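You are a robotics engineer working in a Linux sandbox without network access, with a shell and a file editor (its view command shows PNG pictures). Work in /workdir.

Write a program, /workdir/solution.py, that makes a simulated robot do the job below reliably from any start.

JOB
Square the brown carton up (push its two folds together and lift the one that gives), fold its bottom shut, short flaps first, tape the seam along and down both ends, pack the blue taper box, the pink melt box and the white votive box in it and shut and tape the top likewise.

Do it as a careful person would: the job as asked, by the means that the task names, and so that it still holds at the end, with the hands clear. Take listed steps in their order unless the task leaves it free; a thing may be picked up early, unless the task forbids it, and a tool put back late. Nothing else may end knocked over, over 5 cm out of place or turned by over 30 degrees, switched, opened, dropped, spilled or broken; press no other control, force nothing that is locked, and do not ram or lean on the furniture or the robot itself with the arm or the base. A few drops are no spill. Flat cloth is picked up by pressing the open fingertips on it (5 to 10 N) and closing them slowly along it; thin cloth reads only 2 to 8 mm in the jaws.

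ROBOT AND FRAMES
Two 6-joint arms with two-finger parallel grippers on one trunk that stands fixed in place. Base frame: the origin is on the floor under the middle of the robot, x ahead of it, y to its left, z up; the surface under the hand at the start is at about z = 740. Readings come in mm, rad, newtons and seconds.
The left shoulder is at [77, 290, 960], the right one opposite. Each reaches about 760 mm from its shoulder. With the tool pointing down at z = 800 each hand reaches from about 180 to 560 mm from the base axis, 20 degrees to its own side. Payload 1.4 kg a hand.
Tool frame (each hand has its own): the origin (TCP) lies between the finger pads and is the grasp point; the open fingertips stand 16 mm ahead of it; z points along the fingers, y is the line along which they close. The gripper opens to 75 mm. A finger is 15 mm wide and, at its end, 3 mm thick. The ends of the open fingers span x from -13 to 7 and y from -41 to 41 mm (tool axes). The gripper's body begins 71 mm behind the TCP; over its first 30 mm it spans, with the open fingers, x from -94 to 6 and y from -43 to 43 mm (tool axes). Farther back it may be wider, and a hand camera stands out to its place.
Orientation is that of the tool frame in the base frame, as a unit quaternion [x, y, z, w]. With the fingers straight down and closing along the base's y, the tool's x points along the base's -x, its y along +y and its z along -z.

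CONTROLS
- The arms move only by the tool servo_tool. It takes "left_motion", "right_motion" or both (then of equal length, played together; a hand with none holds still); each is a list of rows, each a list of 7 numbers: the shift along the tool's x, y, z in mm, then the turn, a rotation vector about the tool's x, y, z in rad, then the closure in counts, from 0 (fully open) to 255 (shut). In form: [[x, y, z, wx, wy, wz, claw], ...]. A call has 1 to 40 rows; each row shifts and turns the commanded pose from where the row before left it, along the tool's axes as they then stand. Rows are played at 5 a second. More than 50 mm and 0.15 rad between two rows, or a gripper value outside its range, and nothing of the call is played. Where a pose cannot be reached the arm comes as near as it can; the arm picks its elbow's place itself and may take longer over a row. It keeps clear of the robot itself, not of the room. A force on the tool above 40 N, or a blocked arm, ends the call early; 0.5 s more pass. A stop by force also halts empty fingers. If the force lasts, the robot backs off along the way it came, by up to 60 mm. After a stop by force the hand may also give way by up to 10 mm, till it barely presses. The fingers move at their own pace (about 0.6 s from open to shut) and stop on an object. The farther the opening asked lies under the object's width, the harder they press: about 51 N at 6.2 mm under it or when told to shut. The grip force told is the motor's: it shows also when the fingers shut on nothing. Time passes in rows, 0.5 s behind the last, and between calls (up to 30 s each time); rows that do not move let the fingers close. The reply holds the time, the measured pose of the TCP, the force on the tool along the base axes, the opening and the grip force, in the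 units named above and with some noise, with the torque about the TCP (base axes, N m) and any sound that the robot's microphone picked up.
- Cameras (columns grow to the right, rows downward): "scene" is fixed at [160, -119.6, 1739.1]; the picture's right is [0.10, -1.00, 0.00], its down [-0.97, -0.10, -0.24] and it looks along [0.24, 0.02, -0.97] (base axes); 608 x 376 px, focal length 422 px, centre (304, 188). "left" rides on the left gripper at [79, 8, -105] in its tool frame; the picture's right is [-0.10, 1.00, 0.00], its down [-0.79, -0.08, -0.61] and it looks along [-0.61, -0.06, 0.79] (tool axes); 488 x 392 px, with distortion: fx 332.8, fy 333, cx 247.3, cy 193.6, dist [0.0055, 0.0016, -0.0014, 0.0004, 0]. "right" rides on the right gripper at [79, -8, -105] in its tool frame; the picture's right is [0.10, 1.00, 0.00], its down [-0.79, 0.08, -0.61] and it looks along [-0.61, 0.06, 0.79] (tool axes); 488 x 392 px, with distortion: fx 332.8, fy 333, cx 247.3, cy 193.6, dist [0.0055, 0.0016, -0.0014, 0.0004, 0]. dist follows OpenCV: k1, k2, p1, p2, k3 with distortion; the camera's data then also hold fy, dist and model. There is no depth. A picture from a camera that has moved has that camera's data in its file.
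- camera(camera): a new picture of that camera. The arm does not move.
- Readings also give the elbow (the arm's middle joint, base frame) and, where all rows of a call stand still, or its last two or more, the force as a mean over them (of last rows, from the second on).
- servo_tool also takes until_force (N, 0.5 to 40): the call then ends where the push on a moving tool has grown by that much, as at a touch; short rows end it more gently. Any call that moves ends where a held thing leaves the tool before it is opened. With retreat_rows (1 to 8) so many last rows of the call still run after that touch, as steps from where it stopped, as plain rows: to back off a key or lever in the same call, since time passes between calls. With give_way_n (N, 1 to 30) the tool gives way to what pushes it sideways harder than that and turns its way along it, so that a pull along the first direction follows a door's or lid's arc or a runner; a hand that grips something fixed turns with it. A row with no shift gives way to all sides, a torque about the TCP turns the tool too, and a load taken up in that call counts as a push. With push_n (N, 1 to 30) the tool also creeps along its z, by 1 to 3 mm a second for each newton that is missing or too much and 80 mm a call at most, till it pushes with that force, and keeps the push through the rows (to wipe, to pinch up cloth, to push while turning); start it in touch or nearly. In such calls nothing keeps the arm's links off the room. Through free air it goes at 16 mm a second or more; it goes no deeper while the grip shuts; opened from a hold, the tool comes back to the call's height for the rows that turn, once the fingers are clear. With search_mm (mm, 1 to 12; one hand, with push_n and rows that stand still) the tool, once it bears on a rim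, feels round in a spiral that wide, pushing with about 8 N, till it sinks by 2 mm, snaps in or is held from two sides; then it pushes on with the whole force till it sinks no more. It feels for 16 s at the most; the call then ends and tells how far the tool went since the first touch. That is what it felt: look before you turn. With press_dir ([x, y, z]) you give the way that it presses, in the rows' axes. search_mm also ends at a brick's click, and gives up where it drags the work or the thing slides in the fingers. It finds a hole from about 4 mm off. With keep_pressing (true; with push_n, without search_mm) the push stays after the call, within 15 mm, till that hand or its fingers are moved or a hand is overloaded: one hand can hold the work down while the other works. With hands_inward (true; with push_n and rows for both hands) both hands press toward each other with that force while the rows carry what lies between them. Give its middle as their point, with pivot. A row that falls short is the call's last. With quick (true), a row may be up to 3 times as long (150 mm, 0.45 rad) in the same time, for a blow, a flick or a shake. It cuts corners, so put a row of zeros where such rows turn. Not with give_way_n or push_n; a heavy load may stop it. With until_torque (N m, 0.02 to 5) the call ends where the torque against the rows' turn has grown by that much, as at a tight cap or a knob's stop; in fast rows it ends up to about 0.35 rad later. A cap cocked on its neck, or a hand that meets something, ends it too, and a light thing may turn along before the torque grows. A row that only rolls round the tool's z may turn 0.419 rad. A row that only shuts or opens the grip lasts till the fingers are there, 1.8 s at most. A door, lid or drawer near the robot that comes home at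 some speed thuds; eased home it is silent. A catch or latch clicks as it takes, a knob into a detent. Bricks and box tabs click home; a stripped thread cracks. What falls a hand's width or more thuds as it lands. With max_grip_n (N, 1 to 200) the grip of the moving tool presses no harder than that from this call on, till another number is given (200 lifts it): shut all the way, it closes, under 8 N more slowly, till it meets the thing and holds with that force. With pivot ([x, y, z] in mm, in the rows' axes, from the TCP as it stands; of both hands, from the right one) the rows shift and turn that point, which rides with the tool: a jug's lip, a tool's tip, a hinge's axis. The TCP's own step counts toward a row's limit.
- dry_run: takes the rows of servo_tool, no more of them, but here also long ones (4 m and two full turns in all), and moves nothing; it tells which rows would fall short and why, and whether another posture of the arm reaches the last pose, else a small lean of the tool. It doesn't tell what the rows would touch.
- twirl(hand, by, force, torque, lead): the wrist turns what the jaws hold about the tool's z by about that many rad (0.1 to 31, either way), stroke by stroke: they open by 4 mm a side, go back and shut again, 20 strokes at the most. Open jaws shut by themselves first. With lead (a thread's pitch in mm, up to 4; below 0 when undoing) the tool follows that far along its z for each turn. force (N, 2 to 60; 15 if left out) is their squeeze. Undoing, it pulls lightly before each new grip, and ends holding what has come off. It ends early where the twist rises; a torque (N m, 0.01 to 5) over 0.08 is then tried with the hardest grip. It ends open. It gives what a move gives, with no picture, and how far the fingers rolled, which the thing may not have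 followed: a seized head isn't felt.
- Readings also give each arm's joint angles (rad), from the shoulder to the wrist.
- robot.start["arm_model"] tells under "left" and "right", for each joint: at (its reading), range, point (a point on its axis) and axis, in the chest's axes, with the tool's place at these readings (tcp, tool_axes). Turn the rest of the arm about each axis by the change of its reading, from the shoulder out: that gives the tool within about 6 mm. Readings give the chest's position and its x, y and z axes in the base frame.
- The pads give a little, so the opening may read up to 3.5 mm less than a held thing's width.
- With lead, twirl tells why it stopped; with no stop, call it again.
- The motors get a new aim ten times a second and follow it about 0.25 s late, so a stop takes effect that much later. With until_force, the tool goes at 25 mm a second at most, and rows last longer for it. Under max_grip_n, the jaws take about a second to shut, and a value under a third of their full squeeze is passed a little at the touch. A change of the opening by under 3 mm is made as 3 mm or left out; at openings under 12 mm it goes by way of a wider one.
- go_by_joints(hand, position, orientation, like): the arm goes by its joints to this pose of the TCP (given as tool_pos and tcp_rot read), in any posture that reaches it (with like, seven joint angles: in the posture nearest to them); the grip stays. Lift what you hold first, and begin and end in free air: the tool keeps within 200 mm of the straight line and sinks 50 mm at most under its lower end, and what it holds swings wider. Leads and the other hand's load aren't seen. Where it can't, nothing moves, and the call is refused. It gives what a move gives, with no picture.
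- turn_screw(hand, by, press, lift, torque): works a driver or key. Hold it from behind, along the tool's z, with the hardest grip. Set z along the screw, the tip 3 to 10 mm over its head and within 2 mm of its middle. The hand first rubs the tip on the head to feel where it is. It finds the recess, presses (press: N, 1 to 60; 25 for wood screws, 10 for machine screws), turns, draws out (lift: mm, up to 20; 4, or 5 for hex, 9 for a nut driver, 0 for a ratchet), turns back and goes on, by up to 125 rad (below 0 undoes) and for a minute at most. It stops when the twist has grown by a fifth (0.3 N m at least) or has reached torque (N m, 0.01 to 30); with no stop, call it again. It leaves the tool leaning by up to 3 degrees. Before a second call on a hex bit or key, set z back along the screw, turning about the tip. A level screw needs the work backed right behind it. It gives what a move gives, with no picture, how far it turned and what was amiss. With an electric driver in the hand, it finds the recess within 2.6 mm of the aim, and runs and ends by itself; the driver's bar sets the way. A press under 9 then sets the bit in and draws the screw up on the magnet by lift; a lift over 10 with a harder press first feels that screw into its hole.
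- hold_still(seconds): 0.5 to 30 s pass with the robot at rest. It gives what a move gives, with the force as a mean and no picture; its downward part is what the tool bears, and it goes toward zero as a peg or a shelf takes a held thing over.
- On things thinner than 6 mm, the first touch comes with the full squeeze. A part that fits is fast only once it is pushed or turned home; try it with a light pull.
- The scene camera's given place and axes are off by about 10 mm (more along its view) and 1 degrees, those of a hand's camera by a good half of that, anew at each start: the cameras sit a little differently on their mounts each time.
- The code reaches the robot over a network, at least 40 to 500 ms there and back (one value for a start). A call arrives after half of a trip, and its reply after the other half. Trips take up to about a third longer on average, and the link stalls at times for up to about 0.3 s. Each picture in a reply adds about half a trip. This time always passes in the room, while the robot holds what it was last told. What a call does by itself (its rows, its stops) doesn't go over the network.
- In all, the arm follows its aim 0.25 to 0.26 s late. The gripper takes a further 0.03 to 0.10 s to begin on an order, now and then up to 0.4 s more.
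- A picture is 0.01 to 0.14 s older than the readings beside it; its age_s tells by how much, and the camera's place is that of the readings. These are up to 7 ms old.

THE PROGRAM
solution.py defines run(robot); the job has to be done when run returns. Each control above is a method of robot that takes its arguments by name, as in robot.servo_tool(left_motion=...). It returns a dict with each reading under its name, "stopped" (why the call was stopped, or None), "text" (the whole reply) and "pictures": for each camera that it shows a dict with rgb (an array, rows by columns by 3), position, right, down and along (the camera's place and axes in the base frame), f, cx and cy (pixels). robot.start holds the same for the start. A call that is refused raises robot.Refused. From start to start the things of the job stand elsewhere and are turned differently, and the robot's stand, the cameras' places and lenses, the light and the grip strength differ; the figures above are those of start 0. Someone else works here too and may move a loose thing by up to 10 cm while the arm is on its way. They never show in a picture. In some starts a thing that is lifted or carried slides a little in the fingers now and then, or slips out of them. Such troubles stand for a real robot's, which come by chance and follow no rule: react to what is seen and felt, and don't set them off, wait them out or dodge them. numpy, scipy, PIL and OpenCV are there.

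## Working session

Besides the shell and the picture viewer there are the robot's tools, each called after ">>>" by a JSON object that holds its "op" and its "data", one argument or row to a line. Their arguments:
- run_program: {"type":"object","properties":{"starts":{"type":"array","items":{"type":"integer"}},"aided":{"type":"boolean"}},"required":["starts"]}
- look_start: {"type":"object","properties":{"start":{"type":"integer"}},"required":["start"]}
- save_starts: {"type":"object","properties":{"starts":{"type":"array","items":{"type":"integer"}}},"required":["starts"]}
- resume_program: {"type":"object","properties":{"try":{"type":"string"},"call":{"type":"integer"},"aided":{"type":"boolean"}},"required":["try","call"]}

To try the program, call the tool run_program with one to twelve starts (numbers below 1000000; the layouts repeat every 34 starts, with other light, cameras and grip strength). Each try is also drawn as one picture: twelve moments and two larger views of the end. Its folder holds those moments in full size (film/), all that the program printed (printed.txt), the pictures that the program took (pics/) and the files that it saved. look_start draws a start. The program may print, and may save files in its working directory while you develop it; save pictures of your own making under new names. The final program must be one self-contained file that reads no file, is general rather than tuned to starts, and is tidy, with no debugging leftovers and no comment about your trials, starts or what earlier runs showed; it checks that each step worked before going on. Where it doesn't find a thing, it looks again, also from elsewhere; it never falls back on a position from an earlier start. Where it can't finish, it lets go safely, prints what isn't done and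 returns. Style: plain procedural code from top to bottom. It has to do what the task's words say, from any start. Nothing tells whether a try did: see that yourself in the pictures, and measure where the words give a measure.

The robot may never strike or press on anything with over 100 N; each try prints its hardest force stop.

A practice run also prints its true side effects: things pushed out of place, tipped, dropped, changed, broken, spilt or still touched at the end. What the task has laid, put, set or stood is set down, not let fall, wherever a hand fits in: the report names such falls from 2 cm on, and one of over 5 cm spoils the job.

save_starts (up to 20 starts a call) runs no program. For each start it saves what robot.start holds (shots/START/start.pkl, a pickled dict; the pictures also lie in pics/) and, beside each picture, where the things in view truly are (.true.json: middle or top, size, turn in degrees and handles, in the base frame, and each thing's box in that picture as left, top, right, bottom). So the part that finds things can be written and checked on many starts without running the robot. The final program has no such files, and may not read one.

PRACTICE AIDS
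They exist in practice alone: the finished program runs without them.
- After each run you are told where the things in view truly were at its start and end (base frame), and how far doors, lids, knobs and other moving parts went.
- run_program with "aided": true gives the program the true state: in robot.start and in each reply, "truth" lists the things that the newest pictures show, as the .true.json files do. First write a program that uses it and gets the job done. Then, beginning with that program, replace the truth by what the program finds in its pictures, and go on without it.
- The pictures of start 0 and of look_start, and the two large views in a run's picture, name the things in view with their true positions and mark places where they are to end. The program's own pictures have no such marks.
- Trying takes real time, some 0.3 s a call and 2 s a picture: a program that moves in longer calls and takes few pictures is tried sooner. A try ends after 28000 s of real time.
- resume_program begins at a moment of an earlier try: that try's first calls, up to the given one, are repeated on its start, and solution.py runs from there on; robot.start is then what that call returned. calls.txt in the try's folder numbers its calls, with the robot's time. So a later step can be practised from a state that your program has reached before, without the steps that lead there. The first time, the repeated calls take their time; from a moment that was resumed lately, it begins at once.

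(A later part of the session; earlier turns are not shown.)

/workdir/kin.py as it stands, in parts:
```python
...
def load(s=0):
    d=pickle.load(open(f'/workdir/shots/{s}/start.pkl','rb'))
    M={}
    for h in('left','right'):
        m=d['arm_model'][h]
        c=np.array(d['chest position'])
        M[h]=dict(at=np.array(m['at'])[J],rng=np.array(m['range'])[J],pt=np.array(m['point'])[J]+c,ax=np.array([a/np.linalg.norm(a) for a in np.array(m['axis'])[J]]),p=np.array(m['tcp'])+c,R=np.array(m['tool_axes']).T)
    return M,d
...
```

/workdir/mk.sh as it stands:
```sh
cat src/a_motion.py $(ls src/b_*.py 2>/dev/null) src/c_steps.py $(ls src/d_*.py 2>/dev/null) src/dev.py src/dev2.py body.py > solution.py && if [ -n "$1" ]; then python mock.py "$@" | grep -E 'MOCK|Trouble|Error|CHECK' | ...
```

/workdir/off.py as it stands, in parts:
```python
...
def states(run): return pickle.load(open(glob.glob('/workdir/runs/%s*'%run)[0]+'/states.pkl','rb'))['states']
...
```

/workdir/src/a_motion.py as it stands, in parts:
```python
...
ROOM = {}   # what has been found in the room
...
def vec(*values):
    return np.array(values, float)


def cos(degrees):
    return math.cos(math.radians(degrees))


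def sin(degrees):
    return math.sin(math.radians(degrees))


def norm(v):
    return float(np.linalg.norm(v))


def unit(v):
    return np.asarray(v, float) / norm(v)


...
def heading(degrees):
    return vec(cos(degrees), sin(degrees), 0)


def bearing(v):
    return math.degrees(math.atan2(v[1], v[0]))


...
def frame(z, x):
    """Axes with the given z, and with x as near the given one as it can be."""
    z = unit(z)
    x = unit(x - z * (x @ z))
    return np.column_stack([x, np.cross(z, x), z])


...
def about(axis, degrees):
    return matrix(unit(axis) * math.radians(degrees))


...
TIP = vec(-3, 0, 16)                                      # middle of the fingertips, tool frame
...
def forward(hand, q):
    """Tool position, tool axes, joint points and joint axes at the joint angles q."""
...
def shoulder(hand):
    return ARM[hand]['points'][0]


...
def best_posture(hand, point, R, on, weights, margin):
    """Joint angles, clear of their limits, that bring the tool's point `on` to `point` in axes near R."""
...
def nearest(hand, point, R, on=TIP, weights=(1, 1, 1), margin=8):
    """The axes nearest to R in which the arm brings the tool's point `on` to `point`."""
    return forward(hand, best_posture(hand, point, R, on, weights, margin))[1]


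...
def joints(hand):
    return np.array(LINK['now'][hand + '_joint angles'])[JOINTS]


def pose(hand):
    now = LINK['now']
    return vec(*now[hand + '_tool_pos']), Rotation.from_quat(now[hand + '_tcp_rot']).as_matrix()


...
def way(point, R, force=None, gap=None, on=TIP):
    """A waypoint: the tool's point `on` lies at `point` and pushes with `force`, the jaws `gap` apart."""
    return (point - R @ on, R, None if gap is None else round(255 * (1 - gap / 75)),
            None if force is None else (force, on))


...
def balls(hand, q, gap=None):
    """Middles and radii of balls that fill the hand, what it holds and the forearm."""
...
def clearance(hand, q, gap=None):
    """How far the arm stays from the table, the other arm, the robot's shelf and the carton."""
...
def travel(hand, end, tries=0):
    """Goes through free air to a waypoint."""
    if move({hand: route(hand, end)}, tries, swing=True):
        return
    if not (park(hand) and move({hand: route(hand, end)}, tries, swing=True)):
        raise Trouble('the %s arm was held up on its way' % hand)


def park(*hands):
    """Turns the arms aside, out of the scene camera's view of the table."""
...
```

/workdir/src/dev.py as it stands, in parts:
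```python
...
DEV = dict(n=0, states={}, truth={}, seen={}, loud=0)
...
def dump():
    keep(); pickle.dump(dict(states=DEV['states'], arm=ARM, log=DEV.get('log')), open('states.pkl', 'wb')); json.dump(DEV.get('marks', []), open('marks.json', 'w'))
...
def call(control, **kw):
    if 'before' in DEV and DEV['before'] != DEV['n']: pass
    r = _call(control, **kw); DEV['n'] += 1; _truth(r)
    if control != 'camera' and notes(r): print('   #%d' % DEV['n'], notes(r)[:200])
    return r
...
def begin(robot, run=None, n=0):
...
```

```bash
cd /workdir
python - <<'EOF'
import json
d=json.load(open('/workdir/shots/18/pics/000_left.true.json')); print({k:v for k,v in d.items() if k!='things'})
for t in d['things'][:3]: print(t)
d=json.load(open('/workdir/shots/18/pics/000_scene.true.json'))
for t in d['things']: print(t['name'],t.get('box'),t.get('size'))
print(json.load(open('/workdir/shots/18/pics/000_left.json')))
import pickle
st=pickle.load(open('/workdir/runs/080_start28/states.pkl','rb'))['states']; T=pickle.loads(st[max(st)])[3]; print(T['purple wax rosette'])
EOF
ls runs/080_start28/pics | head -5
```

```text
{'time_s': 0.0}
{'name': 'brown carton', 'centre': [428.0, -55.0, 742.0], 'size': [210.0, 101.0, 4.0], 'yaw': -90.0, 'tilt': 0, 'foot_top_z': [740.0, 743.0], 'box': [92, 82, 135, 161]}
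{'name': 'blue taper box', 'centre': [398.0, 200.0, 753.0], 'size': [165.0, 48.0, 26.0], 'yaw': 2.0, 'tilt': 0, 'foot_top_z': [740.0, 766.0], 'box': [210, -8, 299, 165]}
{'name': 'brown carton inside', 'top': [383.0, -55.0, 818.0], 'size': [198.0, 138.0], 'yaw': -90.0}
brown carton None [210.0, 101.0, 4.0]
blue taper box [173, 82, 250, 139] [165.0, 48.0, 26.0]
brown carton inside None [198.0, 138.0]
pink melt box [227, 116, 255, 144] [105.0, 52.0, 34.0]
white votive box [293, 41, 322, 102] [125.0, 44.0, 40.0]
purple wax rosette None [38.0, 38.0, 39.0]
teal wax rosette None [40.0, 40.0, 39.0]
brown carton front bottom flap [231, 230, 270, 241] None
brown carton left bottom flap [232, 172, 271, 240] None
pink wax bloom None [34.0, 34.0, 39.0]
brown carton back bottom flap [241, 232, 320, 340] None
plant board [180, 27, 247, 80] [112.0, 176.0, 20.0]
tall wax cactus None [24.0, 24.0, 71.0]
brown carton left wall [237, 150, 310, 229] None
brown carton back wall [270, 206, 365, 321] None
brown carton left top flap [276, 135, 340, 206] None
{'position': [272.2, 190.0, 1053.1], 'right': [0.1061, 0.9943, 0.0115], 'down': [0.7726, -0.0897, 0.6286], 'along': [0.6261, -0.0578, -0.7777], 'f': 332.8, 'cx': 247.3, 'cy': 193.6, 'fy': 333.0, 'dist': [0.0055, 0.0016, -0.0014, 0.0004, 0], 'model': 'radial', 'age_s': 0.043}
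{'name': 'purple wax rosette', 'centre': [398.0, 336.0, 766.0], 'size': [38.0, 38.0, 39.0], 'yaw': 132.0, 'tilt': 0, 'foot_top_z': [747.0, 786.0]}
620_right.json
620_right.png
626_left.json
626_left.png
627_scene.json
```

```bash
cd /workdir && cat > src/b_vision.py <<'EOF'


# ---------------------------------------------------------------- pictures

def shoot(name):
    """A new picture with its camera's data; the scene camera's place is the corrected one."""
    view = call('camera', camera=name)['pictures'][name]
    return camera_of(view, name)


def camera_of(view, name):
    camera = dict(rgb=np.asarray(view['rgb'], np.float32), place=vec(*view['position']),
                  axes=np.column_stack([view['right'], view['down'], view['along']]),
                  lens=np.array([[view['f'], 0, view['cx']], [0, view.get('fy', view['f']), view['cy']], [0, 0, 1]]))
    if any(view.get('dist', ())):
        camera['rgb'] = cv2.undistort(camera['rgb'], camera['lens'], vec(*view['dist']))
    return dict(camera, **ROOM.get('scene', {})) if name == 'scene' else camera


def project(camera, points):
    rays = (np.asarray(points, float) - camera['place']) @ camera['axes'] @ camera['lens'].T
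    return rays[..., :2] / np.maximum(rays[..., 2:], 1)


def sample(image, pixels):
    """The image's values at any array of pixel places; zero outside it."""
    pixels = np.asarray(pixels, np.float32)
    flat = pixels.reshape(-1, 2)
    flat = np.vstack([flat, np.zeros((-len(flat) % 1024, 2), np.float32)]).reshape(-1, 1024, 2)
    values = cv2.remap(image, flat, None, cv2.INTER_LINEAR).reshape(-1, *image.shape[2:])
    return values[:pixels.size // 2].reshape(pixels.shape[:-1] + image.shape[2:])


def sight(camera, point, middles, radii):
    """By how much the line of sight to a point passes some balls."""
    ray = unit(point - camera['place'])
    return (np.linalg.norm(np.cross(middles - point, ray), axis=1) - radii).min()


def showing_pose(camera, hand, point, swing, roll):
    """The most upright pose near the wanted swing and roll that shows the fingertips at a point to a camera."""
    out = bearing(point - shoulder(hand))
    choices = [(tilt, s, r) for tilt in (30, 45, 60, 75) for s in range(-90, 91, 30) for r in range(-90, 91, 45)]
    for tilt, s, r in sorted(choices, key=lambda c: c[0] + abs(c[1] - swing) + abs(c[2] - roll) / 2):
        R = frame(heading(out + s) * sin(tilt) - Z * cos(tilt), -heading(out + s)) @ about(Z, r)
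        if abs(R[:, 2] @ unit(point - camera['place'])) > cos(45):
            continue
        q = best_posture(hand, point, R, TIP, (1, 1, 1), 8)
        p, R = forward(hand, q)[:2]
        middles, radii = balls(hand, q, 0)
        far = np.linalg.norm(middles - point, axis=1) > 50
        if (abs(R[:, 2] @ unit(point - camera['place'])) < cos(45) and clearance(hand, q, 0) > 30
                and sight(camera, point, middles[far], radii[far]) > 22):
            return way(p + R @ TIP, R, gap=0)
    return None
EOF
cat > body.py <<'EOF'
def body(robot):
    begin(robot); park(); camera = shoot('scene'); out = dict(ground=camera, tips=[], truth=dict(DEV['truth']), looks=[])
    for hand, side in (('left', 1), ('right', -1)):
        for x, y, z, swing, roll in ((400, 170, 860, 0, 0), (480, 60, 950, 60, 90), (400, -30, 860, -60, -90), (520, 200, 880, -60, 0), (420, 100, 960, 60, 0), (500, -20, 860, 0, 90), (380, 230, 940, 0, -90), (450, 120, 850, 60, -90)):
            end = showing_pose(camera, hand, vec(x, side * y - 30, z), swing * side, roll * side)
            if end is None: print('none', hand, x, y, z); continue
            travel(hand, end); out['tips'].append((hand, joints(hand), pose(hand), shoot('scene')))
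        park(hand)
    for point, R in ((vec(300, 140, 990), frame(-Z, -Y)), (vec(420, 120, 900), frame(-Z, -X))):
        travel('left', way(point, nearest('left', point, R), gap=75)); out['looks'].append((joints('left'), pose('left'), shoot('left')))
    park()
    point = vec(450, -440, 900); travel('right', way(point, nearest('right', point, frame(-Z, -X)), gap=75)); out['looks'].append((joints('right'), pose('right'), shoot('right')))
    out['truth2'] = dict(DEV['truth'])
    for c in [camera] + [t[-1] for t in out['tips'] + out['looks']]: c['rgb'] = c['rgb'].astype(np.uint8)
    pickle.dump(out, open('calib.pkl', 'wb'))
EOF
time sh mk.sh 0; T=5 sh mk.sh 22; T=5 sh mk.sh 27
```

```text
MOCK END, time 120
MOCK END, time 95
MOCK END, time 96
real	0m8.202s
user	0m7.997s
sys	0m0.226s
```

>>> {"op": "run_program", "data": {
  "starts": [0,2,4,12,19,20,22,23,25,26,27,46],
  "aided": true
}}

```text
start 0: the program ran to its end; ended at 126 s after 43 calls; force stops 0; side effects: none; picture: runs/082_start0/film.png
truly, at the start (base frame, mm): brown carton middle [378.0, -105.0, 742.0], turned -90.0 degrees; blue taper box middle [374.0, 208.0, 753.0], turned 2.0 degrees; brown carton inside top [333.0, -105.0, 818.0], turned -90.0 degrees; pink melt box middle [308.0, 113.0, 757.0], turned 13.0 degrees; white votive box middle [562.0, 83.0, 760.0], turned 116.0 degrees; brown carton left bottom flap middle [293.0, -75.0, 748.0], turned to 0.0 degrees (shut 90.0, open 0.0); brown carton front bottom flap middle [289.0, -105.0, 742.0], turned to 0.0 degrees (shut 90.0, open 0.0); brown carton left wall middle [378.0, -75.0, 748.0], turned to 2.0 degrees (shut 90.0, open 0.0); brown carton back bottom flap middle [289.0, -255.0, 751.0], turned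 to 0.0 degrees (shut 90.0, open 0.0); purple wax rosette middle [348.0, 286.0, 766.0], turned 132.0 degrees; brown carton back wall middle [378.0, -255.0, 751.0], turned to 178.0 degrees (shut 90.0, open 0.0); brown carton left top flap middle [463.0, -75.0, 748.0], turned to 0.0 degrees (shut 90.0, open 0.0); teal wax rosette middle [408.0, 286.0, 766.0], turned -154.0 degrees; brown carton front top flap middle [467.0, -105.0, 742.0], turned to 0.0 degrees (shut 90.0, open 0.0); brown carton back top flap middle [467.0, -255.0, 751.0], turned to 0.0 degrees (shut 90.0, open 0.0); pink wax bloom middle [348.0, 344.0, 766.0], turned 95.0 degrees
truly, at the end (base frame, mm): brown carton middle [378.0, -105.0, 742.0], turned -90.0 degrees; blue taper box middle [374.0, 208.0, 753.0], turned 2.0 degrees; brown carton inside top [333.0, -105.0, 818.0], turned -90.0 degrees; pink melt box middle [308.0, 113.0, 757.0], turned 13.0 degrees; white votive box middle [562.0, 83.0, 760.0], turned 116.0 degrees; green tape gun middle [412.0, -493.0, 769.0], turned 6.0 degrees; brown carton right top flap middle [463.0, -285.0, 744.0], turned to -0.0 degrees (shut 90.0, open 0.0); brown carton right wall middle [378.0, -285.0, 744.0], turned to 2.0 degrees (shut 90.0, open 0.0); brown carton back top flap middle [467.0, -255.0, 751.0], turned to 0.0 degrees (shut 90.0, open 0.0); brown carton back wall middle [378.0, -255.0, 751.0], turned to 178.0 degrees (shut 90.0, open 0.0); brown carton back bottom flap middle [289.0, -255.0, 751.0], turned to 0.0 degrees (shut 90.0, open 0.0); brown carton front top flap middle [467.0, -105.0, 742.0], turned to 0.0 degrees (shut 90.0, open 0.0); concrete candle trough middle [428.0, 540.0, 763.0], turned -90.0 degrees; brown carton left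 top flap middle [463.0, -75.0, 748.0], turned to 0.0 degrees (shut 90.0, open 0.0); brown carton left wall middle [378.0, -75.0, 748.0], turned to 2.0 degrees (shut 90.0, open 0.0); brown carton front bottom flap middle [289.0, -105.0, 742.0], turned to 0.0 degrees (shut 90.0, open 0.0)
truly, parts that move: brown carton left bottom flap turns from 90 (shut) to 0 (open) degrees: 0 at the start, 0 to 0 on the way, 0 at the end; brown carton front bottom flap turns from 90 (shut) to 0 (open) degrees: 0 at the start, 0 to 0 on the way, 0 at the end; brown carton left wall turns from 90 (shut) to 0 (open) degrees: 2 at the start, 2 to 2 on the way, 2 at the end; brown carton back bottom flap turns from 90 (shut) to 0 (open) degrees: 0 at the start, 0 to 0 on the way, 0 at the end; brown carton back wall turns from 90 (shut) to 0 (open) degrees: 178 at the start, 178 to 178 on the way, 178 at the end; brown carton left top flap turns from 90 (shut) to 0 (open) degrees: 0 at the start, 0 to 0 on the way, 0 at the end; brown carton front top flap turns from 90 (shut) to 0 (open) degrees: 0 at the start, 0 to 0 on the way, 0 at the end; brown carton back top flap turns from 90 (shut) to 0 (open) degrees: 0 at the start, 0 to 0 on the way, 0 at the end

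start 2: the program ran to its end; ended at 123 s after 43 calls; force stops 0; side effects: none; picture: runs/082_start2/film.png
truly, at the start (base frame, mm): blue taper box middle [456.0, 144.0, 753.0], turned 178.0 degrees; brown carton inside top [507.0, -171.0, 818.0], turned -100.0 degrees; pink melt box middle [389.0, 23.0, 757.0], turned -169.0 degrees; white votive box middle [641.0, 47.0, 760.0], turned -28.0 degrees; brown carton front bottom flap middle [463.0, -164.0, 742.0], turned to 0.0 degrees (shut 90.0, open 0.0); brown carton left bottom flap middle [472.0, -135.0, 748.0], turned to 0.0 degrees (shut 90.0, open 0.0); brown carton back bottom flap middle [438.0, -311.0, 751.0], turned to 0.0 degrees (shut 90.0, open 0.0); concrete candle trough middle [528.0, 490.0, 763.0], turned -90.0 degrees; pink wax bloom middle [448.0, 294.0, 766.0], turned 95.0 degrees; brown carton left wall middle [556.0, -149.0, 748.0], turned to 2.0 degrees (shut 90.0, open 0.0); yellow wax bloom middle [448.0, 686.0, 766.0], turned -53.0 degrees; brown carton back wall middle [526.0, -326.0, 751.0], turned to 178.0 degrees (shut 90.0, open 0.0); purple wax rosette middle [448.0, 236.0, 766.0], turned 132.0 degrees; wooden tube wick middle [508.0, 686.0, 771.0], turned -90.0 degrees; plant board middle [508.0, 265.0, 750.0], turned -90.0 degrees; teal wax rosette middle [508.0, 236.0, 766.0], turned -154.0 degrees
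truly, at the end (base frame, mm): brown carton middle [551.0, -178.0, 742.0], turned -100.0 degrees; blue taper box middle [456.0, 144.0, 753.0], turned 178.0 degrees; brown carton inside top [507.0, -171.0, 818.0], turned -100.0 degrees; pink melt box middle [389.0, 23.0, 757.0], turned -169.0 degrees; white votive box middle [641.0, 47.0, 760.0], turned -28.0 degrees; brown carton right bottom flap middle [437.0, -342.0, 744.0], turned to -0.0 degrees (shut 90.0, open 0.0); brown carton right wall middle [521.0, -356.0, 744.0], turned to 2.0 degrees (shut 90.0, open 0.0); brown carton back bottom flap middle [438.0, -311.0, 751.0], turned to 0.0 degrees (shut 90.0, open 0.0); green tape gun middle [512.0, -543.0, 769.0], turned 6.0 degrees; brown carton back wall middle [526.0, -326.0, 751.0], turned to 178.0 degrees (shut 90.0, open 0.0); brown carton right top flap middle [605.0, -370.0, 744.0], turned to -0.0 degrees (shut 90.0, open 0.0); brown carton back top flap middle [614.0, -341.0, 751.0], turned to 0.0 degrees (shut 90.0, open 0.0); brown carton front bottom flap middle [463.0, -164.0, 742.0], turned to 0.0 degrees (shut 90.0, open 0.0); brown carton left bottom flap middle [472.0, -135.0, 748.0], turned to 0.0 degrees (shut 90.0, open 0.0); brown carton left wall middle [556.0, -149.0, 748.0], turned to 2.0 degrees (shut 90.0, open 0.0); brown carton front top flap middle [638.0, -193.0, 742.0], turned to 0.0 degrees (shut 90.0, open 0.0)
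truly, parts that move: brown carton front bottom flap turns from 90 (shut) to 0 (open) degrees: 0 at the start, 0 to 0 on the way, 0 at the end; brown carton left bottom flap turns from 90 (shut) to 0 (open) degrees: 0 at the start, 0 to 0 on the way, 0 at the end; brown carton back bottom flap turns from 90 (shut) to 0 (open) degrees: 0 at the start, 0 to 0 on the way, 0 at the end; brown carton left wall turns from 90 (shut) to 0 (open) degrees: 2 at the start, 2 to 2 on the way, 2 at the end; brown carton back wall turns from 90 (shut) to 0 (open) degrees: 178 at the start, 178 to 178 on the way, 178 at the end; brown carton left top flap turns from 90 (shut) to 0 (open) degrees: 0 at the start, 0 to 0 on the way, 0 at the end; brown carton front top flap turns from 90 (shut) to 0 (open) degrees: 0 at the start, 0 to 0 on the way, 0 at the end; brown carton back top flap turns from 90 (shut) to 0 (open) degrees: 0 at the start, 0 to 0 on the way, 0 at the end

start 4: the program ran to its end; ended at 125 s after 43 calls; force stops 0; side effects: none; picture: runs/082_start4/film.png
truly, at the start (base frame, mm): brown carton middle [513.0, -79.0, 742.0], turned -83.0 degrees; blue taper box middle [479.0, 277.0, 753.0], turned -178.0 degrees; brown carton inside top [468.0, -84.0, 818.0], turned -83.0 degrees; pink melt box middle [455.0, 144.0, 757.0], turned -8.0 degrees; white votive box middle [728.0, 294.0, 760.0], turned 58.0 degrees; pink wax bloom middle [498.0, 444.0, 766.0], turned 95.0 degrees; brown carton left bottom flap middle [425.0, -59.0, 748.0], turned to 0.0 degrees (shut 90.0, open 0.0); brown carton front bottom flap middle [424.0, -89.0, 742.0], turned to 0.0 degrees (shut 90.0, open 0.0); purple wax rosette middle [498.0, 386.0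, 766.0], turned 132.0 degrees; concrete candle trough middle [578.0, 640.0, 763.0], turned -90.0 degrees; brown carton back bottom flap middle [442.0, -238.0, 751.0], turned to 0.0 degrees (shut 90.0, open 0.0); brown carton left wall middle [509.0, -49.0, 748.0], turned to 2.0 degrees (shut 90.0, open 0.0); plant board middle [558.0, 415.0, 750.0], turned -90.0 degrees; teal wax rosette middle [558.0, 386.0, 766.0], turned -154.0 degrees; brown carton right bottom flap middle [449.0, -267.0, 744.0], turned to -0.0 degrees (shut 90.0, open 0.0); tall wax cactus middle [618.0, 415.0, 782.0], turned -117.0 degrees
truly, at the end (base frame, mm): brown carton middle [513.0, -79.0, 742.0], turned -83.0 degrees; blue taper box middle [479.0, 277.0, 753.0], turned -178.0 degrees; brown carton inside top [468.0, -84.0, 818.0], turned -83.0 degrees; pink melt box middle [455.0, 144.0, 757.0], turned -8.0 degrees; white votive box middle [728.0, 294.0, 760.0], turned 58.0 degrees; green tape gun middle [562.0, -393.0, 769.0], turned 6.0 degrees; brown carton right bottom flap middle [449.0, -267.0, 744.0], turned to -0.0 degrees (shut 90.0, open 0.0); brown carton back bottom flap middle [442.0, -238.0, 751.0], turned to 0.0 degrees (shut 90.0, open 0.0); brown carton right wall middle [534.0, -258.0, 744.0], turned to 2.0 degrees (shut 90.0, open 0.0); brown carton back wall middle [530.0, -228.0, 751.0], turned to 178.0 degrees (shut 90.0, open 0.0); brown carton back top flap middle [618.0, -217.0, 751.0], turned to 0.0 degrees (shut 90.0, open 0.0); brown carton front bottom flap middle [424.0, -89.0, 742.0], turned to 0.0 degrees (shut 90.0, open 0.0); brown carton left bottom flap middle [425.0, -59.0, 748.0], turned to 0.0 degrees (shut 90.0, open 0.0); brown carton left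 wall middle [509.0, -49.0, 748.0], turned to 2.0 degrees (shut 90.0, open 0.0); brown carton front top flap middle [601.0, -68.0, 742.0], turned to 0.0 degrees (shut 90.0, open 0.0)
truly, parts that move: brown carton left bottom flap turns from 90 (shut) to 0 (open) degrees: 0 at the start, 0 to 0 on the way, 0 at the end; brown carton front bottom flap turns from 90 (shut) to 0 (open) degrees: 0 at the start, 0 to 0 on the way, 0 at the end; brown carton back bottom flap turns from 90 (shut) to 0 (open) degrees: 0 at the start, 0 to 0 on the way, 0 at the end; brown carton left wall turns from 90 (shut) to 0 (open) degrees: 2 at the start, 2 to 2 on the way, 2 at the end; brown carton right bottom flap turns from 90 (shut) to 0 (open) degrees: -0 at the start, -0 to -0 on the way, -0 at the end; brown carton left top flap turns from 90 (shut) to 0 (open) degrees: 0 at the start, 0 to 0 on the way, 0 at the end; brown carton front top flap turns from 90 (shut) to 0 (open) degrees: 0 at the start, 0 to 0 on the way, 0 at the end; brown carton back wall turns from 90 (shut) to 0 (open) degrees: 178 at the start, 178 to 178 on the way, 178 at the end

start 12: the program ran to its end; ended at 120 s after 43 calls; force stops 0; side effects: none; picture: runs/082_start12/film.png
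truly, at the start (base frame, mm): brown carton middle [488.0, -231.0, 742.0], turned -99.0 degrees; blue taper box middle [521.0, 78.0, 753.0], turned -33.0 degrees; brown carton inside top [444.0, -224.0, 818.0], turned -99.0 degrees; pink melt box middle [436.0, -44.0, 757.0], turned 10.0 degrees; white votive box middle [702.0, -30.0, 760.0], turned 24.0 degrees; brown carton left bottom flap middle [409.0, -188.0, 748.0], turned to 0.0 degrees (shut 90.0, open 0.0); brown carton front bottom flap middle [401.0, -217.0, 742.0], turned to 0.0 degrees (shut 90.0, open 0.0); brown carton back bottom flap middle [377.0, -365.0, 751.0], turned to 0.0 degrees (shut 90.0, open 0.0); brown carton left wall middle [493.0, -201.0, 748.0], turned to 2.0 degrees (shut 90.0, open 0.0); pink wax bloom middle [498.0, 244.0, 766.0], turned 95.0 degrees; brown carton back wall middle [465.0, -379.0, 751.0], turned to 178.0 degrees (shut 90.0, open 0.0); brown carton left top flap middle [577.0, -214.0, 748.0], turned to 0.0 degrees (shut 90.0, open 0.0); concrete candle trough middle [578.0, 440.0, 763.0], turned -90.0 degrees; purple wax rosette middle [498.0, 186.0, 766.0], turned 132.0 degrees; brown carton front top flap middle [576.0, -245.0, 742.0], turned to 0.0 degrees (shut 90.0, open 0.0); yellow wax bloom middle [498.0, 636.0, 766.0], turned -53.0 degrees
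truly, at the end (base frame, mm): brown carton middle [488.0, -231.0, 742.0], turned -99.0 degrees; blue taper box middle [521.0, 78.0, 753.0], turned -33.0 degrees; brown carton inside top [444.0, -224.0, 818.0], turned -99.0 degrees; pink melt box middle [436.0, -44.0, 757.0], turned 10.0 degrees; white votive box middle [702.0, -30.0, 760.0], turned 24.0 degrees; brown carton back wall middle [465.0, -379.0, 751.0], turned to 178.0 degrees (shut 90.0, open 0.0); brown carton back bottom flap middle [377.0, -365.0, 751.0], turned to 0.0 degrees (shut 90.0, open 0.0); brown carton back top flap middle [553.0, -393.0, 751.0], turned to 0.0 degrees (shut 90.0, open 0.0); green tape gun middle [562.0, -593.0, 769.0], turned 6.0 degrees; brown carton front bottom flap middle [401.0, -217.0, 742.0], turned to 0.0 degrees (shut 90.0, open 0.0); brown carton front top flap middle [576.0, -245.0, 742.0], turned to 0.0 degrees (shut 90.0, open 0.0); brown carton left wall middle [493.0, -201.0, 748.0], turned to 2.0 degrees (shut 90.0, open 0.0); brown carton left bottom flap middle [409.0, -188.0, 748.0], turned to 0.0 degrees (shut 90.0, open 0.0); brown carton left top flap middle [577.0, -214.0, 748.0], turned to 0.0 degrees (shut 90.0, open 0.0); carton leaflet middle [849.0, -365.0, 873.0], turned -89.0 degrees; yellow wax bloom middle [498.0, 636.0, 766.0], turned -53.0 degrees
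truly, parts that move: brown carton left bottom flap turns from 90 (shut) to 0 (open) degrees: 0 at the start, 0 to 0 on the way, 0 at the end; brown carton front bottom flap turns from 90 (shut) to 0 (open) degrees: 0 at the start, 0 to 0 on the way, 0 at the end; brown carton back bottom flap turns from 90 (shut) to 0 (open) degrees: 0 at the start, 0 to 0 on the way, 0 at the end; brown carton left wall turns from 90 (shut) to 0 (open) degrees: 2 at the start, 2 to 2 on the way, 2 at the end; brown carton back wall turns from 90 (shut) to 0 (open) degrees: 178 at the start, 178 to 178 on the way, 178 at the end; brown carton left top flap turns from 90 (shut) to 0 (open) degrees: 0 at the start, 0 to 0 on the way, 0 at the end; brown carton front top flap turns from 90 (shut) to 0 (open) degrees: 0 at the start, 0 to 0 on the way, 0 at the end; brown carton back top flap turns from 90 (shut) to 0 (open) degrees: 0 at the start, 0 to 0 on the way, 0 at the end

start 19: the program ran to its end; ended at 122 s after 43 calls; force stops 0; side effects: none; picture: runs/082_start19/film.png
truly, at the start (base frame, mm): blue taper box middle [348.0, 100.0, 753.0], turned 2.0 degrees; brown carton inside top [344.0, -137.0, 818.0], turned -90.0 degrees; pink melt box middle [323.0, 15.0, 757.0], turned -4.0 degrees; white votive box middle [546.0, 51.0, 760.0], turned 79.0 degrees; concrete candle trough middle [428.0, 490.0, 763.0], turned -90.0 degrees; brown carton back bottom flap middle [299.0, -287.0, 751.0], turned to 0.0 degrees (shut 90.0, open 0.0); brown carton back wall middle [388.0, -287.0, 751.0], turned to 178.0 degrees (shut 90.0, open 0.0); brown carton front bottom flap middle [300.0, -137.0, 742.0], turned to 0.0 degrees (shut 90.0, open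 0.0); brown carton left bottom flap middle [304.0, -107.0, 748.0], turned to 0.0 degrees (shut 90.0, open 0.0); brown carton left wall middle [389.0, -107.0, 748.0], turned to 2.0 degrees (shut 90.0, open 0.0); brown carton back top flap middle [477.0, -287.0, 751.0], turned to 0.0 degrees (shut 90.0, open 0.0); pink wax bloom middle [348.0, 294.0, 766.0], turned 95.0 degrees; brown carton front top flap middle [477.0, -137.0, 742.0], turned to 0.0 degrees (shut 90.0, open 0.0); yellow wax bloom middle [348.0, 686.0, 766.0], turned -53.0 degrees; brown carton left top flap middle [474.0, -107.0, 748.0], turned to 0.0 degrees (shut 90.0, open 0.0); wooden tube wick middle [408.0, 686.0, 771.0], turned -90.0 degrees
truly, at the end (base frame, mm): brown carton middle [389.0, -137.0, 742.0], turned -90.0 degrees; blue taper box middle [348.0, 100.0, 753.0], turned 2.0 degrees; brown carton inside top [344.0, -137.0, 818.0], turned -90.0 degrees; pink melt box middle [323.0, 15.0, 757.0], turned -4.0 degrees; white votive box middle [546.0, 51.0, 760.0], turned 79.0 degrees; green tape gun middle [412.0, -543.0, 769.0], turned 6.0 degrees; brown carton right top flap middle [473.0, -317.0, 744.0], turned to -0.0 degrees (shut 90.0, open 0.0); brown carton right wall middle [388.0, -317.0, 744.0], turned to 2.0 degrees (shut 90.0, open 0.0); brown carton back top flap middle [477.0, -287.0, 751.0], turned to 0.0 degrees (shut 90.0, open 0.0); brown carton back wall middle [388.0, -287.0, 751.0], turned to 178.0 degrees (shut 90.0, open 0.0); brown carton back bottom flap middle [299.0, -287.0, 751.0], turned to 0.0 degrees (shut 90.0, open 0.0); brown carton front top flap middle [477.0, -137.0, 742.0], turned to 0.0 degrees (shut 90.0, open 0.0); brown carton left top flap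 middle [474.0, -107.0, 748.0], turned to 0.0 degrees (shut 90.0, open 0.0); brown carton left wall middle [389.0, -107.0, 748.0], turned to 2.0 degrees (shut 90.0, open 0.0); brown carton front bottom flap middle [300.0, -137.0, 742.0], turned to 0.0 degrees (shut 90.0, open 0.0); carton leaflet middle [767.0, -230.0, 873.0], turned -90.0 degrees
truly, parts that move: brown carton back bottom flap turns from 90 (shut) to 0 (open) degrees: 0 at the start, 0 to 0 on the way, 0 at the end; brown carton back wall turns from 90 (shut) to 0 (open) degrees: 178 at the start, 178 to 178 on the way, 178 at the end; brown carton front bottom flap turns from 90 (shut) to 0 (open) degrees: 0 at the start, 0 to 0 on the way, 0 at the end; brown carton left bottom flap turns from 90 (shut) to 0 (open) degrees: 0 at the start, 0 to 0 on the way, 0 at the end; brown carton left wall turns from 90 (shut) to 0 (open) degrees: 2 at the start, 2 to 2 on the way, 2 at the end; brown carton back top flap turns from 90 (shut) to 0 (open) degrees: 0 at the start, 0 to 0 on the way, 0 at the end; brown carton front top flap turns from 90 (shut) to 0 (open) degrees: 0 at the start, 0 to 0 on the way, 0 at the end; brown carton left top flap turns from 90 (shut) to 0 (open) degrees: 0 at the start, 0 to 0 on the way, 0 at the end

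start 20: the program ran to its end; ended at 130 s after 43 calls; force stops 0; side effects: none; picture: runs/082_start20/film.png
truly, at the start (base frame, mm): brown carton middle [491.0, -165.0, 742.0], turned -63.0 degrees; blue taper box middle [461.0, 105.0, 753.0], turned 11.0 degrees; brown carton inside top [451.0, -185.0, 818.0], turned -63.0 degrees; pink melt box middle [436.0, -2.0, 757.0], turned 177.0 degrees; white votive box middle [672.0, -43.0, 760.0], turned -72.0 degrees; brown carton left bottom flap middle [402.0, -176.0, 748.0], turned to 0.0 degrees (shut 90.0, open 0.0); brown carton front bottom flap middle [412.0, -205.0, 742.0], turned to 0.0 degrees (shut 90.0, open 0.0); brown carton left wall middle [478.0, -138.0, 748.0], turned to 2.0 degrees (shut 90.0, open 0.0); brown carton back bottom flap middle [479.0, -339.0, 751.0], turned to 0.0 degrees (shut 90.0, open 0.0); brown carton back wall middle [558.0, -299.0, 751.0], turned to 178.0 degrees (shut 90.0, open 0.0); brown carton left top flap middle [553.0, -100.0, 748.0], turned to 0.0 degrees (shut 90.0, open 0.0); pink wax bloom middle [498.0, 294.0, 766.0], turned 95.0 degrees; brown carton front top flap middle [570.0, -125.0, 742.0], turned to 0.0 degrees (shut 90.0, open 0.0); purple wax rosette middle [498.0, 236.0, 766.0], turned 132.0 degrees; brown carton back top flap middle [638.0, -259.0, 751.0], turned to 0.0 degrees (shut 90.0, open 0.0); concrete candle trough middle [578.0, 490.0, 763.0], turned -90.0 degrees
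truly, at the end (base frame, mm): brown carton middle [491.0, -165.0, 742.0], turned -63.0 degrees; blue taper box middle [461.0, 105.0, 753.0], turned 11.0 degrees; brown carton inside top [451.0, -185.0, 818.0], turned -63.0 degrees; pink melt box middle [436.0, -2.0, 757.0], turned 177.0 degrees; white votive box middle [672.0, -43.0, 760.0], turned -72.0 degrees; brown carton back bottom flap middle [479.0, -339.0, 751.0], turned to 0.0 degrees (shut 90.0, open 0.0); green tape gun middle [562.0, -543.0, 769.0], turned 6.0 degrees; brown carton back wall middle [558.0, -299.0, 751.0], turned to 178.0 degrees (shut 90.0, open 0.0); brown carton front bottom flap middle [412.0, -205.0, 742.0], turned to 0.0 degrees (shut 90.0, open 0.0); brown carton back top flap middle [638.0, -259.0, 751.0], turned to 0.0 degrees (shut 90.0, open 0.0); brown carton left bottom flap middle [402.0, -176.0, 748.0], turned to 0.0 degrees (shut 90.0, open 0.0); brown carton left wall middle [478.0, -138.0, 748.0], turned to 2.0 degrees (shut 90.0, open 0.0); brown carton front top flap middle [570.0, -125.0, 742.0], turned to 0.0 degrees (shut 90.0, open 0.0); brown carton left top flap middle [553.0, -100.0, 748.0], turned to 0.0 degrees (shut 90.0, open 0.0); yellow wax bloom middle [498.0, 686.0, 766.0], turned -53.0 degrees
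truly, parts that move: brown carton left bottom flap turns from 90 (shut) to 0 (open) degrees: 0 at the start, 0 to 0 on the way, 0 at the end; brown carton front bottom flap turns from 90 (shut) to 0 (open) degrees: 0 at the start, 0 to 0 on the way, 0 at the end; brown carton left wall turns from 90 (shut) to 0 (open) degrees: 2 at the start, 2 to 2 on the way, 2 at the end; brown carton back bottom flap turns from 90 (shut) to 0 (open) degrees: 0 at the start, 0 to 0 on the way, 0 at the end; brown carton back wall turns from 90 (shut) to 0 (open) degrees: 178 at the start, 178 to 178 on the way, 178 at the end; brown carton left top flap turns from 90 (shut) to 0 (open) degrees: 0 at the start, 0 to 0 on the way, 0 at the end; brown carton front top flap turns from 90 (shut) to 0 (open) degrees: 0 at the start, 0 to 0 on the way, 0 at the end; brown carton back top flap turns from 90 (shut) to 0 (open) degrees: 0 at the start, 0 to 0 on the way, 0 at the end

start 22: the program ran to its end; ended at 98 s after 43 calls; force stops 0; side effects: none; picture: runs/082_start22/film.png
truly, at the start (base frame, mm): brown carton middle [461.0, -20.0, 742.0], turned -94.0 degrees; blue taper box middle [574.0, 238.0, 753.0], turned 0.0 degrees; brown carton inside top [417.0, -17.0, 818.0], turned -94.0 degrees; pink melt box middle [508.0, 168.0, 757.0], turned 2.0 degrees; white votive box middle [434.0, 309.0, 760.0], turned 8.0 degrees; brown carton back bottom flap middle [362.0, -163.0, 751.0], turned to 0.0 degrees (shut 90.0, open 0.0); brown carton front bottom flap middle [373.0, -14.0, 742.0], turned to 0.0 degrees (shut 90.0, open 0.0); brown carton left bottom flap middle [378.0, 16.0, 748.0], turned to 0.0 degrees (shut 90.0, open 0.0);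 brown carton back wall middle [451.0, -169.0, 751.0], turned to 178.0 degrees (shut 90.0, open 0.0); brown carton left wall middle [463.0, 11.0, 748.0], turned to 2.0 degrees (shut 90.0, open 0.0); purple wax rosette middle [498.0, 386.0, 766.0], turned 132.0 degrees; brown carton back top flap middle [540.0, -175.0, 751.0], turned to 0.0 degrees (shut 90.0, open 0.0); brown carton front top flap middle [550.0, -26.0, 742.0], turned to 0.0 degrees (shut 90.0, open 0.0); brown carton left top flap middle [548.0, 5.0, 748.0], turned to 0.0 degrees (shut 90.0, open 0.0); pink wax bloom middle [498.0, 444.0, 766.0], turned 95.0 degrees; teal wax rosette middle [558.0, 386.0, 766.0], turned -154.0 degrees
truly, at the end (base frame, mm): brown carton middle [461.0, -20.0, 742.0], turned -94.0 degrees; blue taper box middle [574.0, 238.0, 753.0], turned 0.0 degrees; brown carton inside top [417.0, -17.0, 818.0], turned -94.0 degrees; pink melt box middle [508.0, 168.0, 757.0], turned 2.0 degrees; white votive box middle [434.0, 309.0, 760.0], turned 8.0 degrees; green tape gun middle [562.0, -393.0, 769.0], turned 6.0 degrees; brown carton right wall middle [449.0, -199.0, 744.0], turned to 2.0 degrees (shut 90.0, open 0.0); brown carton right top flap middle [534.0, -205.0, 744.0], turned to -0.0 degrees (shut 90.0, open 0.0); brown carton right bottom flap middle [364.0, -193.0, 744.0], turned to -0.0 degrees (shut 90.0, open 0.0); brown carton back wall middle [451.0, -169.0, 751.0], turned to 178.0 degrees (shut 90.0, open 0.0); brown carton back top flap middle [540.0, -175.0, 751.0], turned to 0.0 degrees (shut 90.0, open 0.0); brown carton back bottom flap middle [362.0, -163.0, 751.0], turned to 0.0 degrees (shut 90.0, open 0.0)
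truly, parts that move: brown carton back bottom flap turns from 90 (shut) to 0 (open) degrees: 0 at the start, 0 to 0 on the way, 0 at the end; brown carton front bottom flap turns from 90 (shut) to 0 (open) degrees: 0 at the start, 0 to 0 on the way, 0 at the end; brown carton left bottom flap turns from 90 (shut) to 0 (open) degrees: 0 at the start, 0 to 0 on the way, 0 at the end; brown carton back wall turns from 90 (shut) to 0 (open) degrees: 178 at the start, 178 to 178 on the way, 178 at the end; brown carton left wall turns from 90 (shut) to 0 (open) degrees: 2 at the start, 2 to 2 on the way, 2 at the end; brown carton back top flap turns from 90 (shut) to 0 (open) degrees: 0 at the start, 0 to 0 on the way, 0 at the end; brown carton front top flap turns from 90 (shut) to 0 (open) degrees: 0 at the start, 0 to 0 on the way, 0 at the end; brown carton left top flap turns from 90 (shut) to 0 (open) degrees: 0 at the start, 0 to 0 on the way, 0 at the end

start 23: the program ran to its end; ended at 127 s after 43 calls; force stops 0; side effects: none; picture: runs/082_start23/film.png
truly, at the start (base frame, mm): brown carton middle [411.0, -144.0, 742.0], turned -12.0 degrees; blue taper box middle [391.0, 189.0, 753.0], turned -96.0 degrees; brown carton inside top [402.0, -188.0, 818.0], turned -12.0 degrees; pink melt box middle [538.0, 227.0, 757.0], turned 14.0 degrees; white votive box middle [541.0, 98.0, 760.0], turned -38.0 degrees; brown carton left bottom flap middle [364.0, -221.0, 748.0], turned to 0.0 degrees (shut 90.0, open 0.0); brown carton left wall middle [382.0, -138.0, 748.0], turned to 2.0 degrees (shut 90.0, open 0.0); brown carton front bottom flap middle [392.0, -231.0, 742.0], turned to 0.1 degrees (shut 90.0, open 0.0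); brown carton left top flap middle [400.0, -55.0, 748.0], turned to 0.0 degrees (shut 90.0, open 0.0); brown carton front top flap middle [430.0, -57.0, 742.0], turned to 0.0 degrees (shut 90.0, open 0.0); brown carton back bottom flap middle [539.0, -263.0, 751.0], turned to 0.0 degrees (shut 90.0, open 0.0); brown carton back wall middle [558.0, -176.0, 751.0], turned to 178.0 degrees (shut 90.0, open 0.0); brown carton back top flap middle [577.0, -89.0, 751.0], turned to 0.0 degrees (shut 90.0, open 0.0); green tape gun middle [412.0, -443.0, 769.0], turned 6.0 degrees; teal wax rosette middle [408.0, 336.0, 766.0], turned -154.0 degrees; plant board middle [408.0, 365.0, 750.0], turned -90.0 degrees
truly, at the end (base frame, mm): brown carton middle [411.0, -144.0, 742.0], turned -12.0 degrees; blue taper box middle [391.0, 189.0, 753.0], turned -96.0 degrees; brown carton inside top [402.0, -188.0, 818.0], turned -12.0 degrees; pink melt box middle [538.0, 227.0, 757.0], turned 14.0 degrees; white votive box middle [541.0, 98.0, 760.0], turned -38.0 degrees; green tape gun middle [412.0, -443.0, 769.0], turned 6.0 degrees; brown carton back bottom flap middle [539.0, -263.0, 751.0], turned to 0.0 degrees (shut 90.0, open 0.0); brown carton right bottom flap middle [569.0, -266.0, 744.0], turned to -0.0 degrees (shut 90.0, open 0.0); brown carton front bottom flap middle [392.0, -231.0, 742.0], turned to 0.1 degrees (shut 90.0, open 0.0); brown carton left bottom flap middle [364.0, -221.0, 748.0], turned to 0.0 degrees (shut 90.0, open 0.0); brown carton back wall middle [558.0, -176.0, 751.0], turned to 178.0 degrees (shut 90.0, open 0.0); brown carton left wall middle [382.0, -138.0, 748.0], turned to 2.0 degrees (shut 90.0, open 0.0); brown carton back top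 flap middle [577.0, -89.0, 751.0], turned to 0.0 degrees (shut 90.0, open 0.0); carton leaflet middle [781.0, -194.0, 873.0], turned -90.0 degrees; brown carton front top flap middle [430.0, -57.0, 742.0], turned to 0.0 degrees (shut 90.0, open 0.0); brown carton left top flap middle [400.0, -55.0, 748.0], turned to 0.0 degrees (shut 90.0, open 0.0)
truly, parts that move: brown carton left bottom flap turns from 90 (shut) to 0 (open) degrees: 0 at the start, 0 to 0 on the way, 0 at the end; brown carton left wall turns from 90 (shut) to 0 (open) degrees: 2 at the start, 2 to 2 on the way, 2 at the end; brown carton front bottom flap turns from 90 (shut) to 0 (open) degrees: 0.1 at the start, 0.1 to 0.1 on the way, 0.1 at the end; brown carton left top flap turns from 90 (shut) to 0 (open) degrees: 0 at the start, 0 to 0 on the way, 0 at the end; brown carton front top flap turns from 90 (shut) to 0 (open) degrees: 0 at the start, 0 to 0 on the way, 0 at the end; brown carton back bottom flap turns from 90 (shut) to 0 (open) degrees: 0 at the start, 0 to 0 on the way, 0 at the end; brown carton back wall turns from 90 (shut) to 0 (open) degrees: 178 at the start, 178 to 178 on the way, 178 at the end; brown carton back top flap turns from 90 (shut) to 0 (open) degrees: 0 at the start, 0 to 0 on the way, 0 at the end

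start 25: the program ran to its end; ended at 104 s after 43 calls; force stops 0; side effects: none; picture: runs/082_start25/film.png
truly, at the start (base frame, mm): brown carton middle [510.0, -60.0, 742.0], turned -87.0 degrees; blue taper box middle [471.0, 296.0, 753.0], turned -12.0 degrees; brown carton inside top [466.0, -63.0, 818.0], turned -87.0 degrees; pink melt box middle [403.0, 177.0, 757.0], turned 87.0 degrees; white votive box middle [659.0, 198.0, 760.0], turned -13.0 degrees; brown carton left bottom flap middle [424.0, -35.0, 748.0], turned to 0.0 degrees (shut 90.0, open 0.0); brown carton front bottom flap middle [421.0, -65.0, 742.0], turned to 0.0 degrees (shut 90.0, open 0.0); brown carton back bottom flap middle [430.0, -215.0, 751.0], turned to 0.0 degrees (shut 90.0, open 0.0); pink wax bloom middle [498.0, 444.0, 766.0], turned 95.0 degrees; brown carton right bottom flap middle [435.0, -245.0, 744.0], turned to -0.0 degrees (shut 90.0, open 0.0); purple wax rosette middle [498.0, 386.0, 766.0], turned 132.0 degrees; brown carton left wall middle [508.0, -30.0, 748.0], turned to 2.0 degrees (shut 90.0, open 0.0); brown carton back wall middle [518.0, -210.0, 751.0], turned to 178.0 degrees (shut 90.0, open 0.0); teal wax rosette middle [558.0, 386.0, 766.0], turned -154.0 degrees; brown carton right wall middle [520.0, -240.0, 744.0], turned to 2.0 degrees (shut 90.0, open 0.0); plant board middle [558.0, 415.0, 750.0], turned -90.0 degrees
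truly, at the end (base frame, mm): brown carton middle [510.0, -60.0, 742.0], turned -87.0 degrees; blue taper box middle [471.0, 296.0, 753.0], turned -12.0 degrees; brown carton inside top [466.0, -63.0, 818.0], turned -87.0 degrees; pink melt box middle [403.0, 177.0, 757.0], turned 87.0 degrees; white votive box middle [659.0, 198.0, 760.0], turned -13.0 degrees; green tape gun middle [562.0, -393.0, 769.0], turned 6.0 degrees; brown carton right bottom flap middle [435.0, -245.0, 744.0], turned to -0.0 degrees (shut 90.0, open 0.0); brown carton right wall middle [520.0, -240.0, 744.0], turned to 2.0 degrees (shut 90.0, open 0.0); brown carton back bottom flap middle [430.0, -215.0, 751.0], turned to 0.0 degrees (shut 90.0, open 0.0); brown carton back wall middle [518.0, -210.0, 751.0], turned to 178.0 degrees (shut 90.0, open 0.0); brown carton back top flap middle [607.0, -205.0, 751.0], turned to 0.0 degrees (shut 90.0, open 0.0); brown carton front bottom flap middle [421.0, -65.0, 742.0], turned to 0.0 degrees (shut 90.0, open 0.0); brown carton left bottom flap middle [424.0, -35.0, 748.0], turned to 0.0 degrees (shut 90.0, open 0.0); brown carton left wall middle [508.0, -30.0, 748.0], turned to 2.0 degrees (shut 90.0, open 0.0); brown carton front top flap middle [599.0, -56.0, 742.0], turned to 0.0 degrees (shut 90.0, open 0.0)
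truly, parts that move: brown carton left bottom flap turns from 90 (shut) to 0 (open) degrees: 0 at the start, 0 to 0 on the way, 0 at the end; brown carton front bottom flap turns from 90 (shut) to 0 (open) degrees: 0 at the start, 0 to 0 on the way, 0 at the end; brown carton back bottom flap turns from 90 (shut) to 0 (open) degrees: 0 at the start, 0 to 0 on the way, 0 at the end; brown carton right bottom flap turns from 90 (shut) to 0 (open) degrees: -0 at the start, -0 to -0 on the way, -0 at the end; brown carton left wall turns from 90 (shut) to 0 (open) degrees: 2 at the start, 2 to 2 on the way, 2 at the end; brown carton back wall turns from 90 (shut) to 0 (open) degrees: 178 at the start, 178 to 178 on the way, 178 at the end; brown carton right wall turns from 90 (shut) to 0 (open) degrees: 2 at the start, 2 to 2 on the way, 2 at the end; brown carton left top flap turns from 90 (shut) to 0 (open) degrees: 0 at the start, 0 to 0 on the way, 0 at the end

start 26: the program ran to its end; ended at 125 s after 43 calls; force stops 0; side effects: none; picture: runs/082_start26/film.png
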